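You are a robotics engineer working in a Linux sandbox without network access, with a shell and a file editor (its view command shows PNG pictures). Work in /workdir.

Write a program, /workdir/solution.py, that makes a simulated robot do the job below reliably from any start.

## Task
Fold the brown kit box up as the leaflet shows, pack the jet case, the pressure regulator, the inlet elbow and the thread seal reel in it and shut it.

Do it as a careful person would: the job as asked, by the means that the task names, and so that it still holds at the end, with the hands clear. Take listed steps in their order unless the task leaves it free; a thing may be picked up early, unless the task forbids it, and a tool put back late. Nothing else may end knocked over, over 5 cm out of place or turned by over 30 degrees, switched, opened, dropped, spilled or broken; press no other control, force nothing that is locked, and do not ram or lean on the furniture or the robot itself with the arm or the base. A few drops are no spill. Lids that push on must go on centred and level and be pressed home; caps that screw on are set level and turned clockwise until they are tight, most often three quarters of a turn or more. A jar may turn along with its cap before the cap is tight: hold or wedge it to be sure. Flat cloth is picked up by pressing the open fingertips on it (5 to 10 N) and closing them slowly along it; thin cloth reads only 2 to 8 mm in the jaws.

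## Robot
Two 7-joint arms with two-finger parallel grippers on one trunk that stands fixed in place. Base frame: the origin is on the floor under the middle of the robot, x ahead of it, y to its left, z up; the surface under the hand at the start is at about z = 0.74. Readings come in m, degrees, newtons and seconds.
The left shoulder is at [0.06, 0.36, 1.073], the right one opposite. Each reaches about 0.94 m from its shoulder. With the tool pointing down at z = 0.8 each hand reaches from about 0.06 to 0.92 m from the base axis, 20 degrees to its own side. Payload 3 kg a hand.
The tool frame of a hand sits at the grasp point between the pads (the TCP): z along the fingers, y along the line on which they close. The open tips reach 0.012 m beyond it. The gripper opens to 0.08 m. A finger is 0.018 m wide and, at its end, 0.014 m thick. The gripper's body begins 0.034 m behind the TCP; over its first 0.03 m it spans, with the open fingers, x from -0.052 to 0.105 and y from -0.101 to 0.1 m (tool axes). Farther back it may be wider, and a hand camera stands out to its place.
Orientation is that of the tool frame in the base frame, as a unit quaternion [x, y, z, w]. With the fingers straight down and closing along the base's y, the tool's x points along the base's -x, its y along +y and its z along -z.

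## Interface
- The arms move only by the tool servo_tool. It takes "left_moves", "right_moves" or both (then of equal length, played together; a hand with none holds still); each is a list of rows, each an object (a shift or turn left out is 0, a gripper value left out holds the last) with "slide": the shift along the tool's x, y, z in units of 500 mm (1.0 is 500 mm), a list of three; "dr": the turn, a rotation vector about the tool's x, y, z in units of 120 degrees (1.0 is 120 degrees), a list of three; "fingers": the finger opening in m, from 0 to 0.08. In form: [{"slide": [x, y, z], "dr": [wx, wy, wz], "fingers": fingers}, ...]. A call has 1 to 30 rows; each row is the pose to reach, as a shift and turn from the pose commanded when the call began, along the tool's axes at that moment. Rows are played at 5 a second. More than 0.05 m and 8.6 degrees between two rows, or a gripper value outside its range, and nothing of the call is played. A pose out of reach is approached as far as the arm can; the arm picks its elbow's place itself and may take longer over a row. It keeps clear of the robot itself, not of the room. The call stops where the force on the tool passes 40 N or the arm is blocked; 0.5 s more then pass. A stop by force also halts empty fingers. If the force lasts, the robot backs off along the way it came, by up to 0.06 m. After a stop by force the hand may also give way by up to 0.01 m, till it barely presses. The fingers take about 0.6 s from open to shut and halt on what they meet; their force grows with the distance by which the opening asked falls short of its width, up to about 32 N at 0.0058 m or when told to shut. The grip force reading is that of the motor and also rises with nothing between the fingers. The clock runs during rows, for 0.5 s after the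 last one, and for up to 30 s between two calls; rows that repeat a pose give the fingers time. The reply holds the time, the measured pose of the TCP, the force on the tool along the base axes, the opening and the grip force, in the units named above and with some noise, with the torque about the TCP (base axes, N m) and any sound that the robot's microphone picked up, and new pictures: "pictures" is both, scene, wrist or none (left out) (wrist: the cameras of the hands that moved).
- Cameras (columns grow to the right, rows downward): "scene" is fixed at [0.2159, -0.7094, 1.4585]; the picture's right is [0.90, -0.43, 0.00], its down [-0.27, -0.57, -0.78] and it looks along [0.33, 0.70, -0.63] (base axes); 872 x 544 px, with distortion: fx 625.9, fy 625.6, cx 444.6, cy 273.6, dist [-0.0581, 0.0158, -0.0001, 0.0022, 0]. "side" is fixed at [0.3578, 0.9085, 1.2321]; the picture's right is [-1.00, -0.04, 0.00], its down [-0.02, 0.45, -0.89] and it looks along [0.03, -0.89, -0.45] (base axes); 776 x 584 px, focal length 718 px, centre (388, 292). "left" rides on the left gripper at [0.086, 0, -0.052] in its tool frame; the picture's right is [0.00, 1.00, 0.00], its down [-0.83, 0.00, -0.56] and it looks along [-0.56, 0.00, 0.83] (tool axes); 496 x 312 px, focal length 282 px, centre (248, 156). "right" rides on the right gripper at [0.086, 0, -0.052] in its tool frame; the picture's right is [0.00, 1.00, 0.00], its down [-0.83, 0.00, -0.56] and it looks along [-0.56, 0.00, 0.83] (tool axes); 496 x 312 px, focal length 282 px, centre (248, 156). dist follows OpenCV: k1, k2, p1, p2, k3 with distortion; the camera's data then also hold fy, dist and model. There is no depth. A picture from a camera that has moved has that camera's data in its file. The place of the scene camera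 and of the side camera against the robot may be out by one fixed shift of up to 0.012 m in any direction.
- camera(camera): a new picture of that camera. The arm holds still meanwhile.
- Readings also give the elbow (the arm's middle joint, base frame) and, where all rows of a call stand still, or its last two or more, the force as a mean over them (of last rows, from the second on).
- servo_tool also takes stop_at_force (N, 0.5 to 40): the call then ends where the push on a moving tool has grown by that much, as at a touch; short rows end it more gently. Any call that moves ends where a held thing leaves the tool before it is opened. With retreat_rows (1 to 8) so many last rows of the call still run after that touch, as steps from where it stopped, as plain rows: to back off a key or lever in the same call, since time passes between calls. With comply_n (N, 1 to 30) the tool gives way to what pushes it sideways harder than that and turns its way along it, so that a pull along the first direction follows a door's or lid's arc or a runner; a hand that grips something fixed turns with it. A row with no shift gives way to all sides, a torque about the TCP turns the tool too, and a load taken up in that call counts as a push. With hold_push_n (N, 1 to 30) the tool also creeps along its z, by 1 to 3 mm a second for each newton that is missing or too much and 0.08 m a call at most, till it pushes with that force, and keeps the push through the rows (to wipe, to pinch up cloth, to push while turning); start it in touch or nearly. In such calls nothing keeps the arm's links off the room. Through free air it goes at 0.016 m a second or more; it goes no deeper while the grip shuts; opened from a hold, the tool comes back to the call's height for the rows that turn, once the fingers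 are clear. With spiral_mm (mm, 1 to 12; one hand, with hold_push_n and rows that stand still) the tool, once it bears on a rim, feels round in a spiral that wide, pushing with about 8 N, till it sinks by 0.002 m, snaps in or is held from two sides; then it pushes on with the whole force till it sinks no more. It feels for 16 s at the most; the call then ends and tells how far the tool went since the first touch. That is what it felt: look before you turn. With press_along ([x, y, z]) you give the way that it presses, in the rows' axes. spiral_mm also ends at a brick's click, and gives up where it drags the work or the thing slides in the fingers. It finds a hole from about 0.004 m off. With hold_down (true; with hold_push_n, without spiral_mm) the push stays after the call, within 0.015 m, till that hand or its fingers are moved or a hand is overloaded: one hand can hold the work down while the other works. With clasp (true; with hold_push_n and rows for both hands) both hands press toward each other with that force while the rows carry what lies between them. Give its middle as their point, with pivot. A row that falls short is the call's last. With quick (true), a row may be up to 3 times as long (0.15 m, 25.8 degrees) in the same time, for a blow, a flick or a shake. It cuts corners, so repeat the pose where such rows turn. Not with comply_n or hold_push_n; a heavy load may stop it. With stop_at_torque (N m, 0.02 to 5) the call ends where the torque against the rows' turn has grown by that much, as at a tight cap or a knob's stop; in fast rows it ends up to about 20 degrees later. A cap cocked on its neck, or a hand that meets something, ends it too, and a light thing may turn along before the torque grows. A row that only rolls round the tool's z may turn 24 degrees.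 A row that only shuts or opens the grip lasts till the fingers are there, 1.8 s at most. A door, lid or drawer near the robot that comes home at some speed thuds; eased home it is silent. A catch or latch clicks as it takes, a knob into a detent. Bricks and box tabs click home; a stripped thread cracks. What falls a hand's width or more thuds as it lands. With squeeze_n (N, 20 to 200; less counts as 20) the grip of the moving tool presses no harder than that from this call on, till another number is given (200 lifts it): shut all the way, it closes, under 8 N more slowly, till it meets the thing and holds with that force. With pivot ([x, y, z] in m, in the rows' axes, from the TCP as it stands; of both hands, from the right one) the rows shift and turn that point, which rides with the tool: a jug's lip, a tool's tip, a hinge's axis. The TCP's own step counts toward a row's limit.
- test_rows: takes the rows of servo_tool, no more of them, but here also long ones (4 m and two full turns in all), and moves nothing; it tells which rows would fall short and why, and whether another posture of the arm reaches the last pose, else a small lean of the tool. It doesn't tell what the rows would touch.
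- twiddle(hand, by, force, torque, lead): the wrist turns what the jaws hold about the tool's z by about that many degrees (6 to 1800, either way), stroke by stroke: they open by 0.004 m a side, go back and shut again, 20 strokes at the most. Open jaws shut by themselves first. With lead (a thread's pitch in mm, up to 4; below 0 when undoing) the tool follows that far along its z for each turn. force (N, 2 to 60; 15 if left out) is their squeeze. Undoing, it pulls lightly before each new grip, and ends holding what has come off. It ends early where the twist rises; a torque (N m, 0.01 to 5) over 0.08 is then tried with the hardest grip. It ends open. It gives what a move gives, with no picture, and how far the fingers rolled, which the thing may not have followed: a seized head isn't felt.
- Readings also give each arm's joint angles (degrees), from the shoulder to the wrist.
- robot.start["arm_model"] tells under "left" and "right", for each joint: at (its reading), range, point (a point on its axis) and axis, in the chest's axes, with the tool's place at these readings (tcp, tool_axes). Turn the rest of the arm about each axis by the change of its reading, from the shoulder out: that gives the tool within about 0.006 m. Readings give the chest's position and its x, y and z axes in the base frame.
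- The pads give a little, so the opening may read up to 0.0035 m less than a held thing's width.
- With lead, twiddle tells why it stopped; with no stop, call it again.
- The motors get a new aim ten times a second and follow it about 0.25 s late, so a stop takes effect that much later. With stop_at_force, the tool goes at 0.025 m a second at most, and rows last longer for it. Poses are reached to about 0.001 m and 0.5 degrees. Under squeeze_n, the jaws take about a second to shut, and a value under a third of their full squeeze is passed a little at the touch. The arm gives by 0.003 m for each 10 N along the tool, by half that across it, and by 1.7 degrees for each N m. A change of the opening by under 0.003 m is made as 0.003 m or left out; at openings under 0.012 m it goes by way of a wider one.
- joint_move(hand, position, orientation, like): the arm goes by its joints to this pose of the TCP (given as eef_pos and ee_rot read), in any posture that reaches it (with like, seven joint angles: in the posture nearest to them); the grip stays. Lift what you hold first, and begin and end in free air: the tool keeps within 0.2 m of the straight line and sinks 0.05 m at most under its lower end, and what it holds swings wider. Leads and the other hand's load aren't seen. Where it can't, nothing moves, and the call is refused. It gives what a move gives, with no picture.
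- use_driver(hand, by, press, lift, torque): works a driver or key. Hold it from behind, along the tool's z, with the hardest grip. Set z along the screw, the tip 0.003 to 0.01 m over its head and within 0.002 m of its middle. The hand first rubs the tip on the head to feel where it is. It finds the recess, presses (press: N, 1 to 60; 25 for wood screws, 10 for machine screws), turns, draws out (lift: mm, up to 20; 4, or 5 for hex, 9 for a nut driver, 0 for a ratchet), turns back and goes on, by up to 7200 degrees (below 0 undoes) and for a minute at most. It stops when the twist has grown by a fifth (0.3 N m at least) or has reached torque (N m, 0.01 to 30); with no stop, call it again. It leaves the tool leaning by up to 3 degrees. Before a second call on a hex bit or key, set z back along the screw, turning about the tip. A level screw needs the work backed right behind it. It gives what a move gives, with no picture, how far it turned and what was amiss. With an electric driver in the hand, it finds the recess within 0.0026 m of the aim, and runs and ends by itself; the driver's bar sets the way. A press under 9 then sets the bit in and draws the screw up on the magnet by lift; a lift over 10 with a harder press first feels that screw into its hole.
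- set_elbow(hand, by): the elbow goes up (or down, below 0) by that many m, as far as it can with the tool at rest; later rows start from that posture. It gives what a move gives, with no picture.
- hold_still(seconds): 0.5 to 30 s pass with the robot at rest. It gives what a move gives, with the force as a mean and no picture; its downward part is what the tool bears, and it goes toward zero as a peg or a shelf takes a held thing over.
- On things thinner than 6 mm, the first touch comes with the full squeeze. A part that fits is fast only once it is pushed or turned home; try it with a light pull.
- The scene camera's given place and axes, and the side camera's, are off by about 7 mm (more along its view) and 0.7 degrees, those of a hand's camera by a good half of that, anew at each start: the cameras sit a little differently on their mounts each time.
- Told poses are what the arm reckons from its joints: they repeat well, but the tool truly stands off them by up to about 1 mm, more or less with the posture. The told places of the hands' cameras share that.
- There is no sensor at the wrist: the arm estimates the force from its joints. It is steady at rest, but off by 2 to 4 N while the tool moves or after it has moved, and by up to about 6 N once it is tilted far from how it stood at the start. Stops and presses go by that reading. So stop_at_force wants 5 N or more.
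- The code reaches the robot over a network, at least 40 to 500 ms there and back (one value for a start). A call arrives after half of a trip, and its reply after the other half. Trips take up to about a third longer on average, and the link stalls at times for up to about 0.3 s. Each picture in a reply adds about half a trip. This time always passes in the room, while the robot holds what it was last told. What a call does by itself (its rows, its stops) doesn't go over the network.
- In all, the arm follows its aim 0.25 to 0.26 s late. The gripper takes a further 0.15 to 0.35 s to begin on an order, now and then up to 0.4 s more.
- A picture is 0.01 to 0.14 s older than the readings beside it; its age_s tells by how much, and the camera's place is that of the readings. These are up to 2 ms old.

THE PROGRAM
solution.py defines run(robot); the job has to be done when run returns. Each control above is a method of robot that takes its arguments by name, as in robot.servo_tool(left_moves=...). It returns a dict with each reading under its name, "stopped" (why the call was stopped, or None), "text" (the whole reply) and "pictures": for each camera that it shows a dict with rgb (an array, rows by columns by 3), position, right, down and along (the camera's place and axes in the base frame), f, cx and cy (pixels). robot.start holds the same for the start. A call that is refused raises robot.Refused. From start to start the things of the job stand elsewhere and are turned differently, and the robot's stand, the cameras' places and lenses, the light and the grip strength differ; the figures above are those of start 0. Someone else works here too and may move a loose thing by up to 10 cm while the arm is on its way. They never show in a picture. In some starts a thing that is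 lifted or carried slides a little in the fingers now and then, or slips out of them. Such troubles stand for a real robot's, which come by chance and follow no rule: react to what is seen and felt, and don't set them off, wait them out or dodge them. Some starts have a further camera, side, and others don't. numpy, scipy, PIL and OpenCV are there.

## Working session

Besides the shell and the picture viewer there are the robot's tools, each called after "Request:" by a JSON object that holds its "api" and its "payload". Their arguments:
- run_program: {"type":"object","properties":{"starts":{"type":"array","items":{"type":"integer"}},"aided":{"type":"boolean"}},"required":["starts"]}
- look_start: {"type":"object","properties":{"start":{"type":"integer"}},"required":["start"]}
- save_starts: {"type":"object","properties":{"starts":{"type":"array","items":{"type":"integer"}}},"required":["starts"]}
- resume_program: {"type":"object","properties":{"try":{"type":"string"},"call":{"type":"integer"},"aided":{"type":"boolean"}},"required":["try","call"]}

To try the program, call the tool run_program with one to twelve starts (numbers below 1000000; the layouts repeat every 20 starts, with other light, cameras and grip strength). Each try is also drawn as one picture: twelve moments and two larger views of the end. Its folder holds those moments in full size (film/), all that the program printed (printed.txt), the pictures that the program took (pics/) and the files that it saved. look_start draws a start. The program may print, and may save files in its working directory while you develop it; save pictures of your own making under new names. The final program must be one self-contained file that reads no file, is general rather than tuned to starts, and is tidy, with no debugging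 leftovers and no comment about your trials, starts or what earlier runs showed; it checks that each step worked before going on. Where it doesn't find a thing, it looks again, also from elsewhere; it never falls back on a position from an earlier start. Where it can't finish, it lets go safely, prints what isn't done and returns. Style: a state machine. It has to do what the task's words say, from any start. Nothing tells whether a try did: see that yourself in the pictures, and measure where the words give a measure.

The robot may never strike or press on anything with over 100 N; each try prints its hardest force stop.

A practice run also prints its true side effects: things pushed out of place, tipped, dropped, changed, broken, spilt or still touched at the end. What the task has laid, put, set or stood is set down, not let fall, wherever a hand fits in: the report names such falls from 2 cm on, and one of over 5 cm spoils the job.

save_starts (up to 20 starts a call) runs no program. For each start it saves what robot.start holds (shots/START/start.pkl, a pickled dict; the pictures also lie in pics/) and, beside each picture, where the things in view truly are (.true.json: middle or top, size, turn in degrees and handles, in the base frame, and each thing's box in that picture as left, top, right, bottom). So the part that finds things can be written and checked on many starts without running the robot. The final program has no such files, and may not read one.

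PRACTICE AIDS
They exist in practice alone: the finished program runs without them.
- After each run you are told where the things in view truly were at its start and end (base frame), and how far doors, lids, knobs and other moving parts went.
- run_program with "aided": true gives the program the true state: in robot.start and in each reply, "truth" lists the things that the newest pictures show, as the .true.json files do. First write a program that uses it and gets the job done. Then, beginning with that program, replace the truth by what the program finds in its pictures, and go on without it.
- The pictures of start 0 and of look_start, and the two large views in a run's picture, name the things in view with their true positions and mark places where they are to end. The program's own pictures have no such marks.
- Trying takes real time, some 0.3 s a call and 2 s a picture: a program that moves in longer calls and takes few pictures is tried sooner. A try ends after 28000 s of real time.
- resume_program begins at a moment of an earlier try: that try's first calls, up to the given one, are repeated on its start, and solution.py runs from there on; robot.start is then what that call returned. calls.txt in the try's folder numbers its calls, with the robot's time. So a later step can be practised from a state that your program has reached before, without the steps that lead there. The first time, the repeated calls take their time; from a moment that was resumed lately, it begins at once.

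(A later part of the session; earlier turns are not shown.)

```bash
cd /workdir && ls && wc -l p*.py && cat p6_job.py
```

```text
build.py
cl.sh
dev.py
e1.py
e2.py
e3.py
e4.py
e5.py
e6.py
e7.py
e8.py
ed.py
f1.py
f10.py
f11.py
f12.py
f13.py
f14.py
f2.py
f3.py
f4.py
f5.py
f6.py
f7.py
f8.py
f9.py
fv.py
ik.py
kin.py
lay.py
lg.sh
lib0.py
lib1.py
mock.py
mont.py
p1_base.py
p2_model.py
p3_vision.py
p4_site.py
p5_arms.py
p6_job.py
pics
runs
sh.sh
shots
sm.py
solution.py
start0
t1.py
t2.py
t3.py
t4.py
t5.py
t6.py
t7.py
t8.py
t9.py
tmp
util.py
x1.py
x2.py
x3.py
x4.py
x5.py
x6.py
   63 p1_base.py
  108 p2_model.py
  195 p3_vision.py
  196 p4_site.py
  194 p5_arms.py
  832 p6_job.py
 1588 total
# ---------------------------------------------------------------- the job

POSE = {'x': 0.01, 'y': 0.01, 'yaw': 3}                 # how far a loose box may be from where it was
FROM_BACK = rot(X, -40) @ upright(-Y)                   # a hand that holds down and leans out of the way
FROM_FRONT = rot(X, 40) @ upright(Y)
REST = {hand: Pose(vec(0.48, 0.42 * side, TABLE + 0.3), DOWN) for hand, side in SIDE.items()}
ON_WALL = rot(X, 38) @ upright(-Y)
WALL_TOP = vec(0, -0.075, 0.053)
LID = FLAP_Y - LID_Y
FLAP = FLAP_EDGE - FLAP_Y
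WING = 0.0425
HANDLE_X = 0.05                                         # where the flap is pinched
UNROLLED, ROLLED = ([{'front': float(front), 'top': min(bend, 90.0), 'inner': max(bend - 90.0, 0.0)}
                     for front in range(0, 91, 6) for bend in bends] for bends in (range(0, 76, 15), range(75, 181, 15)))
LOCKED = {'front': 89.0, 'top': 88.0, 'inner': 91.0}
COVER = [{'back': 0.0, 'lid': 0.0, crease: float(angle), 'flap': float(flap)}
         for crease in ('back', 'lid') for angle in range(0, 61, 3) for flap in range(0, 91, 10)]
AJAR = [{'back': float(back), 'lid': float(lid), 'flap': 88.0 if back + lid > 165 else 50.0}
        for back in range(12, 89, 4) for lid in range(2, back + 9, 6)]
PART_TIP = 0.008                                        # height of the finger tips over a part's foot
LOW, OVER = 0.032, 0.068                                # how high a part is carried over the table and over the box


def arc(radius, start, end, spacing=5):
    return [(radius * cos(a), radius * sin(a)) for a in np.linspace(start, end, int(abs(end - start) / spacing) + 2)]


def on_strip(front, bend, along):
    """How far out from the base and how high a point of the inner wall is."""
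    return WALL * cos(front) + along * cos(front + bend), WALL * sin(front) + along * sin(front + bend)


def on_lid(slope, wall, along, out=0.0):
    """A point of the lid, given the slope of the lid and of the back wall."""
    return vec(0, BASE_Y + 0.051 * cos(wall) + along * cos(slope) - out * sin(slope),
               0.001 + 0.051 * sin(wall) + along * sin(slope) + out * cos(slope))


def flap_way(slope):
    """How the back hand presses a raised lid and then its flap flat, with the fingers clear of the flap's edge."""
    stages = [(s, s + 55) for s in np.linspace(slope, 0, 5)] + [(0, flap) for flap in (45, 35, 25, 15)]
    return [(on_lid(s, s, LID) + 0.032 * vec(0, cos(flap), sin(flap)), rot(X, -np.clip(78 - flap, 0, 40)) @ upright(-Y))
            for s, flap in stages]


class Skills:
    """What the states are made of: looking, holding down, folding and carrying."""

    def __init__(self, robot):
        self.arms = Arms(robot)
        self.mounts = {hand: np.zeros(6) for hand in HANDS}
        self.box = self.site = None
        self.parts = {}             # name: (place, turn)
        self.packed = []
        self.load = None            # (hand, part, pose in which it was picked)
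        self.visits = dict.fromkeys(STEPS, 0)
        self.holding = set()        # the hands that press the box down
        self.strip = UNROLLED       # the shapes that the front wall and the inner wall may have
        self.scans = ()             # the creases that the present step may leave at any angle

    @property
    def front(self):
        return 'right' if self.box.flip > 0 else 'left'

    @property
    def back(self):
        return 'left' if self.box.flip > 0 else 'right'

    def own_end(self, hand):
        return Y if hand == self.back else -Y

    def at(self, point, axes, offset=(0, 0, TIP), opening=None, step=FAST):
        """The pose that puts the tool's point offset on a point of the box frame."""
        return Pose(self.box.world(vec(*point) - axes @ vec(*offset)),
                    self.box.axes() @ axes @ np.diag([1, self.box.flip, 1]), opening, step)

    def travel(self, goals):
        for hand in set(goals) & self.holding:
            self.lift_off(hand)
        self.arms.travel(goals, max(0.10, self.box.height() + 0.05) if self.box else 0.15)

    def rest(self, *hands):
        """Take hands out of each other's way."""
        goals = {hand: REST[hand] for hand in hands if np.linalg.norm(self.arms.aim[hand].place - REST[hand].place) > 0.005}
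        if goals:
            self.travel(goals)
        for hand in goals:
            self.arms.mend_posture(hand)

    def make_way_for(self, hand):
        self.rest(*[other for other in HANDS if other != hand])

    # looking

    def look(self, hand):
        return View(self.arms.picture(hand), hand, self.mounts, self.arms.width(hand))

    def overview(self, spread=0.3):
        views = []
        for lean, x, z in ((30, 0.50, 1.17), (8, 0.52, 1.15)):
            self.travel({hand: Pose(vec(x, spread * SIDE[hand], z), rot(Y, lean) @ DOWN, 0.0) for hand in HANDS})
            views += [self.look(hand) for hand in HANDS]
        return views

    def track(self, views, *scans):
        """Bring the model up to date.  Each scan lists the angles at which some creases may be."""
        scanned = {name for candidates in scans for name in candidates[0]}
        pose = {key: slack * (0.4 if self.holding else 1) for key, slack in POSE.items()}
        box = fit_box(views, self.box, pose, (0.015, 0.008, 0.004), unknown=scanned)[0]
        for candidates in scans:
            box = likeliest(views, box, candidates, self.site)
        creases = {name: 4 for name in PANELS if abs(box.state[name]) > 2 or name in scanned}
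        box, agreeing = fit_box(views, box, {**pose, **creases}, (0.008, 0.004, 0.002))
        if agreeing < 20 or share_of_table(views, box) > 0.06:
            raise Trouble('the box is not where it was')
        self.box = box

    def viewpoint(self, hand, point, axes):
        return made_easy(self.at(point, axes, opening=0.0), hand)

    def inspect(self, *scans):
        """Look at the whole box from both ends."""
        self.scans = scans
        height = max(0.16, self.box.height() + 0.07)
        self.travel({self.front: self.viewpoint(self.front, (-0.02, -0.16, height), rot(Z, 60) @ DOWN),
                     self.back: self.viewpoint(self.back, (-0.02, 0.28, height), rot(Z, -60) @ DOWN)})
        for hand in HANDS:
            self.arms.mend_posture(hand)
        self.track([self.look(hand) for hand in HANDS], *scans)

    def look_from(self, hand, point, axes):
        self.travel({hand: self.viewpoint(hand, point, axes)})
        return self.look(hand)

    def check(self, hand, point, *scans):
        """Look at some creases with one hand, from over a point of the box frame."""
        view = self.look_from(hand, point, upright(self.own_end(hand)))
        self.track([view], *scans)
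        return view

    def expect(self, crease, least, complaint):
        if self.box.state[crease] < least:
            raise Trouble(complaint)

    # holding down

    def on_tips(self, point, axes, step):
        """The pose that puts the lower edges of both open finger tips on a point."""
        return self.at(point, axes, (HALF if axes[2, 0] < -0.01 else -HALF, 0, TIP), OPEN, step)

    def hold_down(self, hand, point, axes, way=(), push=24):
        """Press on a point with both finger tips, coming by way of some other (point, axes)."""
        point = vec(*point)
        way = [*way, (point + Z * 0.008, axes)]
        self.travel({hand: self.on_tips(*way[0], FAST).shifted(Z * 0.02)._replace(opening=OPEN)})
        depth = 0.005
        self.arms.move(hand, *[self.on_tips(*place, 0.012) for place in way],
                       *[self.on_tips(point + Z * z, axes, step) for z, step in ((0.002, 0.002), (-0.002, 0.001), (-depth, 0.002))])
        while self.arms.force(hand)[2] < push - 2.5 and depth < 0.015:
            depth += min((push - self.arms.force(hand)[2]) / 3000, 0.004)
            self.arms.move(hand, self.on_tips(point - Z * depth, axes, 0.002))
        if self.arms.force(hand)[2] < push / 2:
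            raise Trouble('the box is not under the hand')
        self.holding.add(hand)

    def lift_off(self, hand):
        self.holding.discard(hand)
        self.arms.move(hand, self.arms.aim[hand].shifted(Z * 0.014, 0.005))

    def hold_tray(self):
        """The front hand presses the front wall down, along the arc on which the tray may have tipped."""
        if self.front not in self.holding:
            self.hold_down(self.front, WALL_TOP, ON_WALL, [(WALL_TOP + (0, 0.009, 0.022), ON_WALL)], 22)

    # folding

    def finger(self, crease, out, camera_side, opening=OPEN):
        """A function that puts the inner edge of the outer finger tip so far out and up from a crease."""
        axes = rot(np.cross(Z, out), np.degrees(0.0025 / opening)) @ upright(camera_side)
        edge = (0, np.sign(axes[:, 1] @ out) * opening / 2, TIP)
        return lambda u, z, step=0.01: self.at(crease + out * u + Z * (z + 0.0005), axes, edge, opening, step)

    def catch_edge(self, hand, finger, u, z, push):
        """Press a finger pad against the edge at u and z with that force.  Returns how far in it was sent."""
        height = z - 0.005 if z > 0.013 else -0.001
        self.travel({hand: finger(u + 0.008, height + 0.013, FAST)})
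        self.arms.move(hand, finger(u + 0.008, height + 0.004, 0.005), finger(u + 0.008, height, 0.001),
                       finger(u + 0.004, height, 0.002))
        outward = unit(finger(1, 0).place - finger(0, 0).place)
        free, overlap = self.arms.force(hand) @ outward, 0.004
        while True:
            self.arms.move(hand, finger(u - overlap, height, 0.002))
            lack = push + free - self.arms.force(hand) @ outward
            if lack < 1.5 or overlap > 0.011:
                return overlap
            overlap += min(lack / 2500, 0.003)

    def raise_edge(self, hand, name, finger, length, viewpoint):
        """Lift a flat panel by the friction of a finger pad on its edge, till it stays off the table."""
        for _ in range(7):
            if self.box.state[name] > 22:
                return
            overlap = self.catch_edge(hand, finger, length, 0, 0.75 / length)
            way = [(length - np.interp(angle, (20, 45), (overlap, 0.005))) * vec(cos(angle), sin(angle))
                   for angle in range(0, 71, 5)]
            self.arms.move(hand, *[finger(*p) for p in way], finger(0.6 * length, length + 0.005),
                           finger(length + 0.007, length + 0.005, FAST))
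            self.check(hand, viewpoint, angles(name, 0, 60))
        self.expect(name, 22, 'a panel does not come off the table')

    def stand_up(self, hand, name, finger, length, angle=90):
        """Hook a raised panel by its edge and bring it upright."""
        start = np.clip(self.box.state[name] - 10, 18, 60)
        way = [(u, z - 0.011) for u, z in arc(length, start, angle, 8)]
        self.travel({hand: finger(way[0][0] + 0.01, way[0][1], FAST)})
        self.arms.move(hand, *[finger(*p) for p in way])

    def fold_over(self, hand, finger, length, lowest):
        """Push an upright panel inward and down to that height, from where it springs back to upright."""
        radius = length - 0.012
        self.arms.move(hand, *[finger(u + 0.001, z + 0.002, 0.008) for u, z in arc(radius, 90, 156, 12)])
        for z in np.arange(0.013, 0.002, -0.002):
            self.arms.move(hand, finger(-radius, z, 0.002))
            if (self.arms.measured(hand).place[2] < finger(-radius, lowest).place[2]
                    or np.linalg.norm(self.arms.force(hand)) > 30):
                break
        self.arms.wait(0.5)
        self.arms.move(hand, *[finger(u + 0.002, z + 0.004, 0.015) for u, z in arc(radius + 0.004, 165, 65, 20)],
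                       finger(0.025, length + 0.02, FAST))

    def fold_side(self, s):
        hand, name, length = self.back, ('side', s), SIDE_EDGE - SIDE_X
        viewpoint = (0, 0.2, 0.16)
        ears = [{('ear', s, -1): float(angle), ('ear', s, 1): float(angle)} for angle in range(-48, 1, 4)]
        self.inspect(angles(name, 0, 100), ears)
        if self.box.state[name] > 78:
            return
        self.hold_down(self.front, (-0.02 * s, -0.123, CARD), rot(X, 45) @ upright(Y), push=29)
        self.check(hand, viewpoint)
        finger = self.finger(vec(s * SIDE_X, -0.017, 0), s * X, Y)
        self.raise_edge(hand, name, finger, length, viewpoint)
        self.stand_up(hand, name, finger, length)
        self.fold_over(hand, finger, length, 0.0175)
        self.box = self.box.but({name: 88.0, **ears[6]})
        self.check(hand, viewpoint, angles(name, 30, 100), ears)
        self.expect(name, 76, 'a side does not stay up')

    def fold_ear(self, s, e):
        """Pinch an ear and turn it well past square.  An ear that stood out would block its wall."""
        hand, name = self.front, ('ear', s, e)

        def pose(angle, radius=0.05, aside=0.0, opening=None):
            along, out = vec(-s * sin(angle), e * cos(angle), 0), vec(s * cos(angle), e * sin(angle), 0)
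            return self.at(vec(s * SIDE_X, e * EAR_Y, 0.033) + radius * along + aside * out, upright(s * along),
                           opening=opening, step=0.02)

        # Near the crease the open fingers take the ear in at any angle, and meet its face, not its edge.
        start = np.clip(self.box.state[name], 15, 70)
        self.travel({hand: pose(start, 0.024, 0.01, OPEN)})
        self.arms.grip(hand, 0.03)
        self.arms.move(hand, pose(start, 0.03)._replace(step=0.006), pose(start))
        self.pinch_card(hand)
        self.box = self.box.but({name: 50.0})
        self.arms.move(hand, *[pose(angle, opening=0.0) for angle in np.linspace(start, 156, 19)])
        self.arms.wait(4.0)
        self.arms.move(hand, *[pose(angle, opening=0.0) for angle in np.linspace(148, 96, 8)])
        self.arms.grip(hand, 0.03)
        self.box = self.box.but({name: 90.0})

    def astride(self, y, z, tilt, gap, step=0.008):
        """The pose astride the front wall that puts the inner edge of the outer finger tip at y and z."""
        return self.at((0, y, z), rot(X, tilt) @ DOWN, (0, -gap / 2, TIP), gap, step)

    def check_strip(self):
        """See the front wall and the inner wall from two sides.  Returns their bend against each other."""
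        self.track([self.look_from(self.front, (0, -0.2, 0.17), upright(-Y)),
                    self.look_from(self.front, (-0.07, -0.17, 0.17), DOWN)], self.strip)
< truncated lines 352-595 >
...self.parts.items() if key != name]
        cost += 30 * sum(np.maximum(lack, 0) for lack in lacks)
        return spots[np.unravel_index(np.argmin(cost), cost.shape)]


TABLE_GRID = Grid((0.15, -0.85), (0.95, 0.85), 0.002)
HAND_OUTLINE = np.array([(0.105, 0, -0.05), (-0.052, 0, -0.05)]
                        + [(x, y, -0.05) for x in (-0.03, 0.03) for y in (-0.1, -0.05, 0.05, 0.1)])


class Job(Skills):
    """The state machine.  Each state looks first, does what is left of its step and names the next state."""

    def survey(self):
        for spread in (0.3, 0.18, 0.42):
            views = self.overview(spread)
            try:
                self.box = search_box(views, [Box(0, 0, yaw, flip) for flip in (1, -1) for yaw in range(-90, 90, 3)])
                self.track(views)
                break
            except Trouble:
                self.box = None
        else:
            raise Trouble('the blank cannot be found')
        self.site = Site(views, self.box)
        self.search_parts(PARTS, views)
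        return 'calibrate'

    def calibrate(self):
        """Measure how the cameras sit on the hands, from views of the flat blank with the wrists turned."""
        views = []
        for yaw, x, height in ((-90, 0, 0.2), (-90, 0, 0.08), (0, -0.08, 0.2), (60, -0.04, 0.13)):
            self.travel({hand: made_easy(Pose(self.box.world((x, y, height + TIP)), rot(Z, yaw * SIDE[hand]) @ DOWN, OPEN), hand)
                         for hand, y in ((self.front, -0.14), (self.back, 0.26))})
            views += [self.look(hand) for hand in HANDS]
        box, agreeing = fit_box(views, self.box, POSE, (0.02, 0.012, 0.006, 0.003, 0.002), HANDS)
        if agreeing < 200 or max(share_of_table([view], box) for view in views) > 0.06:
            self.mounts.update({hand: np.zeros(6) for hand in HANDS})
            raise Trouble('the blank has moved')
        self.box = box
        return 'clear'

    def clear(self):
        """Set aside the parts that lie where the box is to be folded."""
        zone = self.work_zone()
        in_the_way = [name for name, (place, _) in self.parts.items() if ROOM.read(zone, place) < 0.042]
        if not in_the_way:
            return 'near_side'
        name = max(in_the_way, key=lambda key: abs(self.parts[key][0][1]))
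        hand = 'left' if self.free_spot(name, zone)[1] > 0 else 'right'
        self.make_way_for(hand)
        self.pick(hand, name)
        self.set_aside()
        return 'clear'

    def near_side(self):
        self.fold_side(-1)
        return 'shift'

    def shift(self):
        self.inspect()
        if self.near_work_place(1.5):
            return 'far_side'
        self.slide_to_work_place()
        return 'shift'

    def far_side(self):
        self.fold_side(1)
        return 'ears'

    def ears(self):
        names = [('ear', s, e) for e in (-1, 1) for s in (1, -1)]
        self.inspect(*[angles(name, -48, 95) for name in names if self.box.state[name] >= 60])
        left = [name for name in names if self.box.state[name] < 60]
        if left:
            self.hold_down(self.back, (0, 0.265, CARD), FROM_BACK)
            for _, s, e in left:
                self.fold_ear(s, e)
            return 'ears'
        return 'front_wall'

    def front_wall(self):
        """Crease the front wall and the wall top far enough for the fingers to get astride them."""
        self.inspect(self.strip)
        self.hold_down(self.back, (0, 0.122, CARD), FROM_BACK, push=16)
        for _ in range(5):
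            bend = self.check_strip()
            if self.box.state['front'] + bend < 36:
                self.lift_strip()
            elif self.box.state['front'] < 18 or bend < 24:
                self.swing_strip(bend)
            else:
                return 'roll_over'
            self.box = self.box.but({'front': 25.0, 'top': 45.0, 'inner': 0.0})
        raise Trouble('the front wall does not come up')

    def roll_over(self):
        """One finger stands the front wall up, the other rolls the inner wall over the ears; the palm presses the tabs home."""
        hand, astride = self.front, self.astride
        if self.box.state['front'] < 80:
            self.arms.clicks = 0
        height = np.clip(self.box.spot('front', 0, -LID_Y)[2] - 0.002, 0.016, 0.028)
        closing = [(-0.080, 0.03, 25, 0.052), (-0.081, 0.03, 15, 0.044), (-0.081, 0.024, 0, 0.034),
                   (-0.081, 0.018, 0, 0.024), (-0.0825, 0.009, 0, 0.024)]
        if self.box.state['front'] > 36 and self.strip is ROLLED:
            # The upper finger passes over an inner wall that has been rolled before, and catches it later.
            way = [(-0.15, height, 40, OPEN), (-0.105, 0.028, 40, OPEN),
                   *[(-0.081, 0.04, 40, gap) for gap in (OPEN, 0.075, 0.07, 0.065, 0.06)], *closing[:3]]
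        else:
            way = [(-0.15, height, 40, 0.06), (-0.081, 0.028, 40, 0.06), closing[0]]
        self.travel({hand: astride(-0.21, *way[0][1:], step=0.03)})
        self.arms.move(hand, *[astride(*p) for p in way])
        self.lift_off(self.back)        # from here on the box has to follow the fingers
        self.strip = ROLLED
        self.scans = (ROLLED,)
        self.arms.move(hand, *[astride(*p) for p in closing if p not in way])
        for y, gap in ((-0.082, 0.02), (-0.081, 0.016), (-0.080, 0.012)):
            self.arms.move(hand, astride(y, 0.009, 0, gap))
        for gap in (0.007, 0.0066, 0.0074, 0.007):
            self.press_wall_top(hand, gap)
            if self.arms.clicks >= 2:
                self.press_wall_top(hand, 0.009)
                break
        x, y, _ = self.box.world(Y * (self.box.local(self.arms.measured(hand).place) - WALL_TOP))
        self.box = self.box.but({'x': x, 'y': y, **LOCKED})         # the wall is where the fingers hold it
        self.arms.grip(hand, 0.03)
        self.check_strip()
        if self.box.state['front'] < 80 or (self.arms.clicks < 2 and self.visits['roll_over'] < 3):
            raise Trouble('the tabs have not clicked home')
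        self.box = self.box.but(LOCKED)
        return 'back_wall'

    def back_wall(self):
        self.take_flap()
        self.lift_cover()
        self.check_cover()
        return 'wings'

    def wings(self):
        hand = self.front
        if hand not in self.holding:
            self.inspect(COVER, *[angles(('wing', s), 0, 100) for s in (1, -1)])
        self.flatten_cover()
        for s in (1, -1):
            name, viewpoint = ('wing', s), (0.04 * s, 0.09, 0.16)
            finger = self.finger(vec(s * WING_X, 0.208, 0), s * X, -Y)
            self.check(hand, viewpoint, angles(name, 0, 100))
            if self.box.state[name] < 85:
                self.raise_edge(hand, name, finger, WING, viewpoint)
                self.stand_up(hand, name, finger, WING)
                self.fold_over(hand, finger, WING, 0.008)
                self.box = self.box.but({name: 96.0})
                self.check(hand, viewpoint, angles(name, 30, 110))
            self.expect(name, 85, 'a wing does not stay in')
        return 'flap'

    def flap(self):
        self.take_flap()
        self.crease_flap(0)
        self.arms.grip(self.back, 0.05)
        self.inspect(COVER)
        self.expect('flap', 40, 'the flap does not stay in')
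        return 'pack'

    def pack(self):
        """Put the next part in its place, carrying it low till it nears the box."""
        if self.packed:
            self.check_packed()
        left = [name for name in PARTS if name not in self.packed]
        if not left:
            return 'raise_lid'
        name, kind = left[0], PARTS[left[0]]
        hand = 'left' if self.parts[name][0][1] > self.box.state['y'] + 0.1 * self.box.flip else 'right'
        self.make_way_for(hand)
        self.pick(hand, name)
        grip, place = self.arms.aim[hand], self.parts[name][0]
        if abs(grip.axes[2, 0]) > 0.1:          # only an upright hand fits into the box
            self.set_aside()
            return 'pack'
        goal = self.at((*kind.slot, CARD + PART_TIP), upright(self.own_end(hand)) if kind.across else DOWN)
        goal = goal.shifted(goal.axes @ grip.axes.T @ vec(*(grip.place[:2] - place), 0))
        end, height = (0.42, self.box.height() + 0.02) if hand == self.back else (-0.15, OVER)
        way = [grip]
        if self.box.local(grip.place)[1] / end > 1:
            way.append(Pose(self.box.world((0, end, PART_TIP + TIP)), goal.axes))
        self.carry(*[pose.shifted(Z * LOW, step) for pose, step in zip(way, (0.016, 0.03))],
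                   way[-1].shifted(Z * height, 0.03), goal.shifted(Z * height, 0.03), goal.shifted(Z * OVER, 0.02))
        self.set_down(goal)
        self.packed.append(name)
        return 'pack'

    def raise_lid(self):
        """Bring the lid so far off the table that a finger gets behind it."""
        self.take_flap()
        self.lift_cover()
        self.crease_flap(30)
        self.check_cover()
        self.expect('flap', 40, 'the flap does not stay in')
        return 'shut'

    def shut(self):
        """The back hand swings the lid over; the front hand steadies the tray and tucks the flap in."""
        front, back = self.front, self.back

        def behind(slope, wall, along, lean=42, step=0.015):
            edge = HALF if slope + lean > 180 else -HALF
            return self.at(on_lid(slope, wall, along, -0.001), rot(X, -lean) @ upright(Y), (edge, 0, TIP), 0.07, step)

        def tuck(y, z, lean=19, step=0.01):
            return self.at((0, y, z), rot(X, lean) @ upright(-Y), (-HALF, 0, TIP), OPEN, step)

        if front not in self.holding:
            self.inspect(AJAR)
            if self.box.state['back'] < 18:
                return 'raise_lid'
            self.hold_tray()
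        if self.box.state['back'] + self.box.state['lid'] < 60:
            way = [behind(19, 19, 0.22, 45, 0.03), behind(19, 19, 0.14, 45, 0.02), *[behind(*p, 45) for p in (
                (35, 35, 0.135), (50, 50, 0.13), (65, 65, 0.125), (80, 80, 0.115), (88, 88, 0.09), (92, 90, 0.075),
                (102, 90, 0.07), (110, 90, 0.07), (120, 90, 0.07))]]
        else:
            # A lid that has been shut before is pushed at its hinge, or its wings would land on the ears.
            way = [behind(20, 20, 0.06).shifted(Z * 0.017), *[behind(wall + 45, wall, 0.014, step=0.008) for wall in range(50, 91, 10)],
                   behind(135, 90, 0.04, step=0.008)]
        self.travel({back: way[0]})
        self.arms.move(back, *way[1:], behind(135, 90, 0.07))
        self.lift_off(front)
        self.arms.move(front, tuck(-0.125, 0.08, 30, 0.03), tuck(-0.125, 0.08))
        self.arms.move(back, *[behind(slope, 90, 0.054, step=0.005) for slope in (140, 150, 158)])
        self.arms.move(front, *[tuck(*p) for p in ((-0.10, 0.075), (-0.091, 0.073), (-0.087, 0.068), (-0.082, 0.065),
                                                   (-0.076, 0.063), (-0.069, 0.062), (-0.063, 0.061))])
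        self.arms.play({back: [behind(slope, 90, 0.054, step=0.002) for slope in (167, 173)],
                        front: [tuck(-0.064, 0.061), tuck(-0.069, 0.061)]})
        if np.linalg.norm(self.arms.force(back)) > 18:
            raise Trouble('the flap is caught on the front wall')
        self.arms.move(front, tuck(-0.1, 0.075), tuck(-0.2, 0.12, step=FAST))
        self.arms.move(back, behind(177, 90, 0.054, 25, 0.004), behind(180, 90, 0.054, 15, 0.004))
        for _ in range(2 * self.visits['verify']):
            self.arms.wait(30)          # a lid that has sprung open is held till its creases have eased
        self.arms.move(back, self.arms.aim[back].shifted(Z * 0.02, 0.004))
        self.box = self.box.but({'back': 89.0, 'lid': 90.0, 'flap': 88.0, ('wing', 1): 92.0, ('wing', -1): 92.0})
        return 'verify'

    def verify(self):
        self.inspect(AJAR)
        if self.box.state['back'] + self.box.state['lid'] < 172:
            print('The lid does not stay shut.')
            return 'shut'
        self.rest(*HANDS)
        return None

    def let_go(self):
        """Put a held part back, open the fingers and draw both hands up and away."""
        if self.load:
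            hand, name, grip = self.load
            self.arms.wait(1.0)
            if self.arms.width(hand) > 0.3 * PARTS[name].width:
                now, over = self.arms.aim[hand], grip.shifted(Z * max(LOW, self.box.height() + 0.02), 0.03)
                self.carry(now.shifted(Z * (over.place[2] - now.place[2]), 0.02), over)
                self.set_down(grip)
            self.load = None
        for hand in sorted(HANDS, key=lambda key: key in self.holding):     # a hand that holds the box down goes last
            among_parts = self.packed and np.all(np.abs(self.box.local(self.arms.aim[hand].place)) < (0.09, 0.07, 0.045))
            self.arms.grip(hand, min(OPEN, self.arms.width(hand) + 0.01) if among_parts else OPEN)
            self.rest(hand)

    def relocate(self):
        """Find the box again, wherever it has got to."""
        views = self.overview()
        yaw = self.box.state['yaw']
        self.box = search_box(views, [self.box.but({'yaw': yaw + turn}) for turn in range(-45, 46, 3)])
        self.track(views, *self.scans)

    def run(self, state='survey'):
        troubled = False
        while state:
            self.visits[state] += 1
            if self.visits[state] > (16 if state in ('clear', 'pack') else 6):
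                return self.give_up(state)
            try:
                if troubled:
                    self.let_go()
                    if self.box:
                        self.relocate()
                    if state in IN_PLACE and not self.near_work_place(4):
                        self.slide_to_work_place()
                    troubled = False
                state = getattr(self, state)()
            except (Trouble, self.arms.robot.Refused) as trouble:
                print(f'{STEPS[state]}: {trouble}')
                state, troubled = BEGIN_AGAIN.get(state, state), True
        print('The box is folded, packed and shut.')

    def give_up(self, state):
        try:
            self.let_go()
        except (Trouble, self.arms.robot.Refused) as trouble:
            print(f'letting go: {trouble}')
        print('Not done:', ', '.join(list(STEPS.values())[list(STEPS).index(state):]))


STEPS = {'survey': 'finding the things', 'calibrate': 'measuring the blank', 'clear': 'making room',
         'near_side': 'the near side', 'shift': 'placing the blank', 'far_side': 'the far side', 'ears': 'the ears',
         'front_wall': 'the front wall', 'roll_over': 'locking the front wall',
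         'back_wall': 'the back wall', 'wings': 'the wings', 'flap': 'the flap',
         'pack': 'packing', 'raise_lid': 'raising the lid', 'shut': 'shutting the lid', 'verify': 'checking the lid'}
BEGIN_AGAIN = {'roll_over': 'front_wall'}
IN_PLACE = list(STEPS)[list(STEPS).index('far_side'):list(STEPS).index('shut')]


def run(robot):
    Job(robot).run()
```

```bash
cd /workdir && sed -n 225,480p p6_job.py
```

```text
                    or np.linalg.norm(self.arms.force(hand)) > 30):
                break
        self.arms.wait(0.5)
        self.arms.move(hand, *[finger(u + 0.002, z + 0.004, 0.015) for u, z in arc(radius + 0.004, 165, 65, 20)],
                       finger(0.025, length + 0.02, FAST))

    def fold_side(self, s):
        hand, name, length = self.back, ('side', s), SIDE_EDGE - SIDE_X
        viewpoint = (0, 0.2, 0.16)
        ears = [{('ear', s, -1): float(angle), ('ear', s, 1): float(angle)} for angle in range(-48, 1, 4)]
        self.inspect(angles(name, 0, 100), ears)
        if self.box.state[name] > 78:
            return
        self.hold_down(self.front, (-0.02 * s, -0.123, CARD), rot(X, 45) @ upright(Y), push=29)
        self.check(hand, viewpoint)
        finger = self.finger(vec(s * SIDE_X, -0.017, 0), s * X, Y)
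        self.raise_edge(hand, name, finger, length, viewpoint)
        self.stand_up(hand, name, finger, length)
        self.fold_over(hand, finger, length, 0.0175)
        self.box = self.box.but({name: 88.0, **ears[6]})
        self.check(hand, viewpoint, angles(name, 30, 100), ears)
        self.expect(name, 76, 'a side does not stay up')

    def fold_ear(self, s, e):
        """Pinch an ear and turn it well past square.  An ear that stood out would block its wall."""
        hand, name = self.front, ('ear', s, e)

        def pose(angle, radius=0.05, aside=0.0, opening=None):
            along, out = vec(-s * sin(angle), e * cos(angle), 0), vec(s * cos(angle), e * sin(angle), 0)
            return self.at(vec(s * SIDE_X, e * EAR_Y, 0.033) + radius * along + aside * out, upright(s * along),
                           opening=opening, step=0.02)

        # Near the crease the open fingers take the ear in at any angle, and meet its face, not its edge.
        start = np.clip(self.box.state[name], 15, 70)
        self.travel({hand: pose(start, 0.024, 0.01, OPEN)})
        self.arms.grip(hand, 0.03)
        self.arms.move(hand, pose(start, 0.03)._replace(step=0.006), pose(start))
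        self.pinch_card(hand)
        self.box = self.box.but({name: 50.0})
        self.arms.move(hand, *[pose(angle, opening=0.0) for angle in np.linspace(start, 156, 19)])
        self.arms.wait(4.0)
        self.arms.move(hand, *[pose(angle, opening=0.0) for angle in np.linspace(148, 96, 8)])
        self.arms.grip(hand, 0.03)
        self.box = self.box.but({name: 90.0})

    def astride(self, y, z, tilt, gap, step=0.008):
        """The pose astride the front wall that puts the inner edge of the outer finger tip at y and z."""
        return self.at((0, y, z), rot(X, tilt) @ DOWN, (0, -gap / 2, TIP), gap, step)

    def check_strip(self):
        """See the front wall and the inner wall from two sides.  Returns their bend against each other."""
        self.track([self.look_from(self.front, (0, -0.2, 0.17), upright(-Y)),
                    self.look_from(self.front, (-0.07, -0.17, 0.17), DOWN)], self.strip)
        return self.box.state['top'] + self.box.state['inner']

    def lift_strip(self):
        """Lift the inner wall's edge on a finger pad, pushing so that the strip creases at the wall top."""
        hand, finger = self.front, self.finger(vec(0, -BASE_Y, 0), -Y, -X)
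        _, y, z = self.box.spot('inner', 0, FRONT_EDGE)
        radius = max(np.hypot(-y - BASE_Y - self.catch_edge(hand, finger, -y - BASE_Y, z, 8), z) + 0.001, 0.096)
        way = arc(0.1, 0, 40) + [on_strip(*p) for p in ((25, 45, 0.051), (35, 70, 0.05), (47, 86, 0.049), (58, 88, 0.048))]
        self.arms.move(hand, *[finger(u + radius - 0.1, height) for u, height in way if height > z - 0.013])
        self.arms.wait(0.5)
        self.arms.move(hand, finger(0.03, 0.09, 0.015), finger(0.08, 0.105, 0.03))

    def swing_strip(self, bend):
        """Pinch the inner wall and carry it upright: down to crease the wall top, then up to crease the front wall."""
        hand, front = self.front, self.box.state['front']

        def pinch(angle, slope=90, along=0.036, opening=None):
            u, z = on_strip(angle, slope - angle, along)
            return self.at((0, -BASE_Y - u, z), rot(X, 90 - slope) @ DOWN, (0, 0, 0), opening, 0.008)

        slope, low = np.clip(front + bend, 65, 100), min(front, 14)
        self.travel({hand: pinch(front, slope, 0.075, 0.06)._replace(step=0.03)})
        self.arms.move(hand, pinch(front, slope))
        self.pinch_card(hand)
        self.arms.move(hand, *[pinch(angle) for angle in np.linspace(front, low, 5)], pinch(low, 102),
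                       *[pinch(angle, 90, along) for angle, along in np.linspace((low, 0.036), (62, 0.042), 9)])
        self.arms.grip(hand, 0.05)

    def press_wall_top(self, hand, gap):
        """Close the fingers so lightly that they only guide the doubled wall, and press it down with the palm."""
        self.arms.grip(hand, 0.012)
        self.arms.grip(hand, gap)
        self.arms.wait(0.5)
        if self.arms.width(hand) > 0.0115:
            raise Trouble('the inner wall does not close on the ears')
        before = self.arms.aim[hand]
        for _ in range(8):
            if self.arms.force(hand)[2] < 23:
                self.arms.move(hand, self.arms.aim[hand].shifted(Z * -0.002, 0.001))
        self.arms.move(hand, before._replace(step=0.004))

    def on_flap(self, slope, tilt, opening=None, out=0.03, stretch=0.0):
        """The pose that pinches the flap, tilted toward the tray, with lid and back wall at that slope."""
        lean = rot(X, tilt)
        return self.at(on_lid(slope, slope, LID + stretch) + lean @ Z * out + X * HANDLE_X, lean @ DOWN, (0, 0, 0), opening, 0.02)

    def take_flap(self):
        """The front hand holds the lid on the table; the back hand stands the flap up and pinches it."""
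        hand, viewpoint = self.back, (0, 0.33, 0.13)
        self.inspect(COVER)
        if self.box.state['back'] + self.box.state['lid'] > 12:
            self.flatten_cover()
        self.hold_down(self.front, (-0.01, 0.155, CARD), FROM_FRONT)
        self.box = self.box.but({'back': 0.0, 'lid': 0.0})
        self.check(hand, viewpoint, angles('flap', 0, 70))
        finger = self.finger(vec(HANDLE_X, FLAP_Y, 0), Y, -X, 0.06)
        self.raise_edge(hand, 'flap', finger, FLAP, viewpoint)
        self.stand_up(hand, 'flap', finger, FLAP)
        self.arms.move(hand, finger(0.001, 0.02), self.on_flap(0, 0, 0.03))
        self.arms.grip(hand, 0.007)
        self.lift_off(self.front)       # the grip shifts the box a little, which would jam a hand that holds it
        self.pinch_card(hand)

    def crease_flap(self, slope):
        """Bend the pinched flap only so far that it will still press on the front wall from inside."""
        self.arms.move(self.back, *[self.on_flap(slope, slope + bend, stretch=0.001) for bend in range(-17, 16, 8)])
        self.arms.wait(1.0)
        self.arms.move(self.back, *[self.on_flap(slope, slope + bend) for bend in (2, -10, -22)])
        self.box = self.box.but({'flap': 55.0})

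    def lift_cover(self):
        """Raise the back wall by the pinched flap and let it down as far as it springs back."""
        # Holding the flap open spares the lid's crease, so that it is the back wall's that gives.
        self.arms.move(self.back, self.on_flap(0, -22))
        self.travel({self.front: self.at((0, -0.12, 0.12), ON_WALL)})
        self.hold_tray()
        way = [self.on_flap(slope, np.interp(slope, (24, 80), (-24, 10)), stretch=np.interp(slope, (30, 60), (0.002, 0)))
               for slope in range(8, 89, 8)]
        self.arms.move(self.back, *way)
        self.arms.wait(1.0)
        self.arms.move(self.back, *way[-2:2:-1])
        self.box = self.box.but({'back': 30.0, 'flap': 36.0})

    def flatten_cover(self):
        """The back hand presses lid and flap onto the table and stays on the flap."""
        slope = self.box.state['back'] + self.box.state['lid']
        if slope > 4:
            self.hold_tray()
        self.hold_down(self.back, (0, 0.308, CARD), FROM_BACK, flap_way(slope), 29)
        self.box = self.box.but({'back': 0.0, 'lid': 0.0, 'flap': 0.0})

    def check_cover(self):
        """Let go of the flap and see from the near side that the back wall keeps the lid off the table."""
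        self.arms.grip(self.back, 0.05)
        self.track([self.look_from(self.back, (-0.07, 0.19, 0.23), DOWN)], COVER)
        self.expect('back', 18, 'the back wall is not creased')

    def pinch_card(self, hand):
        self.arms.grip(hand, 0.0)
        if not 0.001 < self.arms.width(hand) < 0.005:
            raise Trouble('the card is not between the fingers')

    def near_work_place(self, tolerance):
        goal = self.site.work_place(self.box.flip)
        return all(abs(self.box.state[key] - goal.state[key]) < tolerance * POSE[key] for key in POSE)

    def slide_to_work_place(self):
        """Slide the box by its near side to where both hands can work all round it."""
        hand = self.back if self.box.state['y'] * self.box.flip > -0.25 else self.front
        handle, axes = (-SIDE_X - 0.001, 0.025, 0.029), upright(self.own_end(hand))
        goal = self.site.work_place(self.box.flip)
        self.make_way_for(hand)
        self.travel({hand: self.at(handle, axes, opening=0.05, step=0.02)})
        self.pinch_card(hand)
        self.box = self.box.but({key: goal.state[key] for key in POSE})
        self.arms.move(hand, self.at(handle, axes, step=0.01))
        self.arms.grip(hand, 0.04)

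    # the parts

    def note_parts(self, views, grid):
        found = {}
        for view in views:
            for name, sighting in find_parts(view, self.box, self.site, grid).items():
                if name not in found or sighting[0] < found[name][0]:
                    found[name] = sighting
        self.parts.update({name: sighting[1:] for name, sighting in found.items()})
        return found

    def search_parts(self, names, views=()):
        """Look over the whole table, from one place after another, till those parts are found."""
        missing = set(names) - set(self.note_parts(views, TABLE_GRID))
        for spread in (0.3, 0.45, 0.18):
            if missing:
                missing -= set(self.note_parts(self.overview(spread), TABLE_GRID))
        if missing:
            raise Trouble(f'the {" and the ".join(sorted(missing))} cannot be found')

    def choose_grip(self, hand, name):
        """The pose on a part that keeps fingers and hand off everything else; upright where the arm can reach so."""
        kind, (place, turn) = PARTS[name], self.parts[name]
        standing = [face for face in footprint(self.box) if face[:, 2].max() > TABLE + 0.012]
        to_box = ROOM.distance_to(ROOM.paint(standing))
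        others = [other for key, (other, _) in self.parts.items() if key != name]

        def cost(grip):
            inward = np.degrees(SIDE[hand] * lean_and_yaw(grip.axes, hand)[2])
            fingers = grip.place + np.outer((1, -1), grip.axes[:, 1]) * (kind.width / 2 + 0.018)
            body = grip.place + HAND_OUTLINE @ grip.axes.T
            room = min(np.linalg.norm(finger[:2] - other) - 0.04 for finger in fingers for other in others)
            return (abs(inward + 30) / 180 + 5 * (not -170 < inward < 95) + 3 * abs(grip.axes[2, 0])
                    + 60 * max(0, 0.305 - np.linalg.norm(to_wrist(grip.withdrawn(0.085), hand)))
                    + 60 * max(0, np.linalg.norm(to_wrist(grip, hand)) - 0.79) + 100 * max(0, 0.015 - room)
                    + 150 * max(0, 0.025 - ROOM.read(self.site.to_stand, body).min())
                    + 10 * max(0, 0.02 - ROOM.read(to_box, fingers).min()) + 10 * max(0, 0.01 - ROOM.read(to_box, body).min()))

        return min((Pose(vec(*place, TABLE + PART_TIP + TIP) + rot(Z, turn) @ vec(*point, 0),
                         rot(Z, turn + direction + half_turn) @ rot(Y, lean) @ DOWN)
                    for point, direction in kind.grips for half_turn in (-90, 90) for lean in (0, -12, 12, 24)), key=cost)

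    def pick(self, hand, name):
        """Take a part from where it now is."""
        kind = PARTS[name]
        opening = min(OPEN, kind.width + 0.024)
        for _ in range(5):
            grip = self.choose_grip(hand, name)
            self.travel({hand: grip.withdrawn(0.085)._replace(opening=OPEN)})
            near = Grid(grip.place[:2] - 0.14, grip.place[:2] + 0.14, 0.001)
            if name not in self.note_parts([self.look(hand)], near):
                self.search_parts([name])
                self.rest(*HANDS)
                continue
            earlier, grip = grip, self.choose_grip(hand, name)
            if np.linalg.norm(grip.place - earlier.place) < 0.012:
                break
        else:
            raise Trouble(f'the {name} is not where it was seen')
        self.arms.move(hand, grip.withdrawn(0.06)._replace(opening=opening), grip.withdrawn(0.022, 0.02))
        if self.arms.move(hand, grip._replace(step=0.005), touch=10):
            raise Trouble(f'a finger met something by the {name}')
        self.arms.grip(hand, 0.0)
        if abs(self.arms.width(hand) - kind.width) > 0.006:
            raise Trouble(f'the {name} is not between the fingers')
        self.load = (hand, name, self.arms.aim[hand])

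    def carry(self, *poses, touch=None):
        """Move with the part in the fingers, noting where it gets to."""
        hand, name, _ = self.load
        before = self.arms.measured(hand)
        try:
            self.arms.move(hand, *poses, touch=touch, laden=True)
        finally:
            (place, turn), after = self.parts[name], self.arms.measured(hand)
            swing = after.axes @ before.axes.T
            self.parts[name] = (after.place[:2] + swing[:2, :2] @ (place - before.place[:2]),
                                turn + np.degrees(np.arctan2(swing[1, 0], swing[0, 0])))
        if self.arms.width(hand) < 0.3 * PARTS[name].width:
            raise Trouble(f'the {name} slipped out')

    def set_down(self, pose):
        hand = self.load[0]
        self.carry(pose.shifted(Z * 0.016, 0.02))
        self.carry(pose.shifted(Z * 0.0005, 0.003), touch=8)
```

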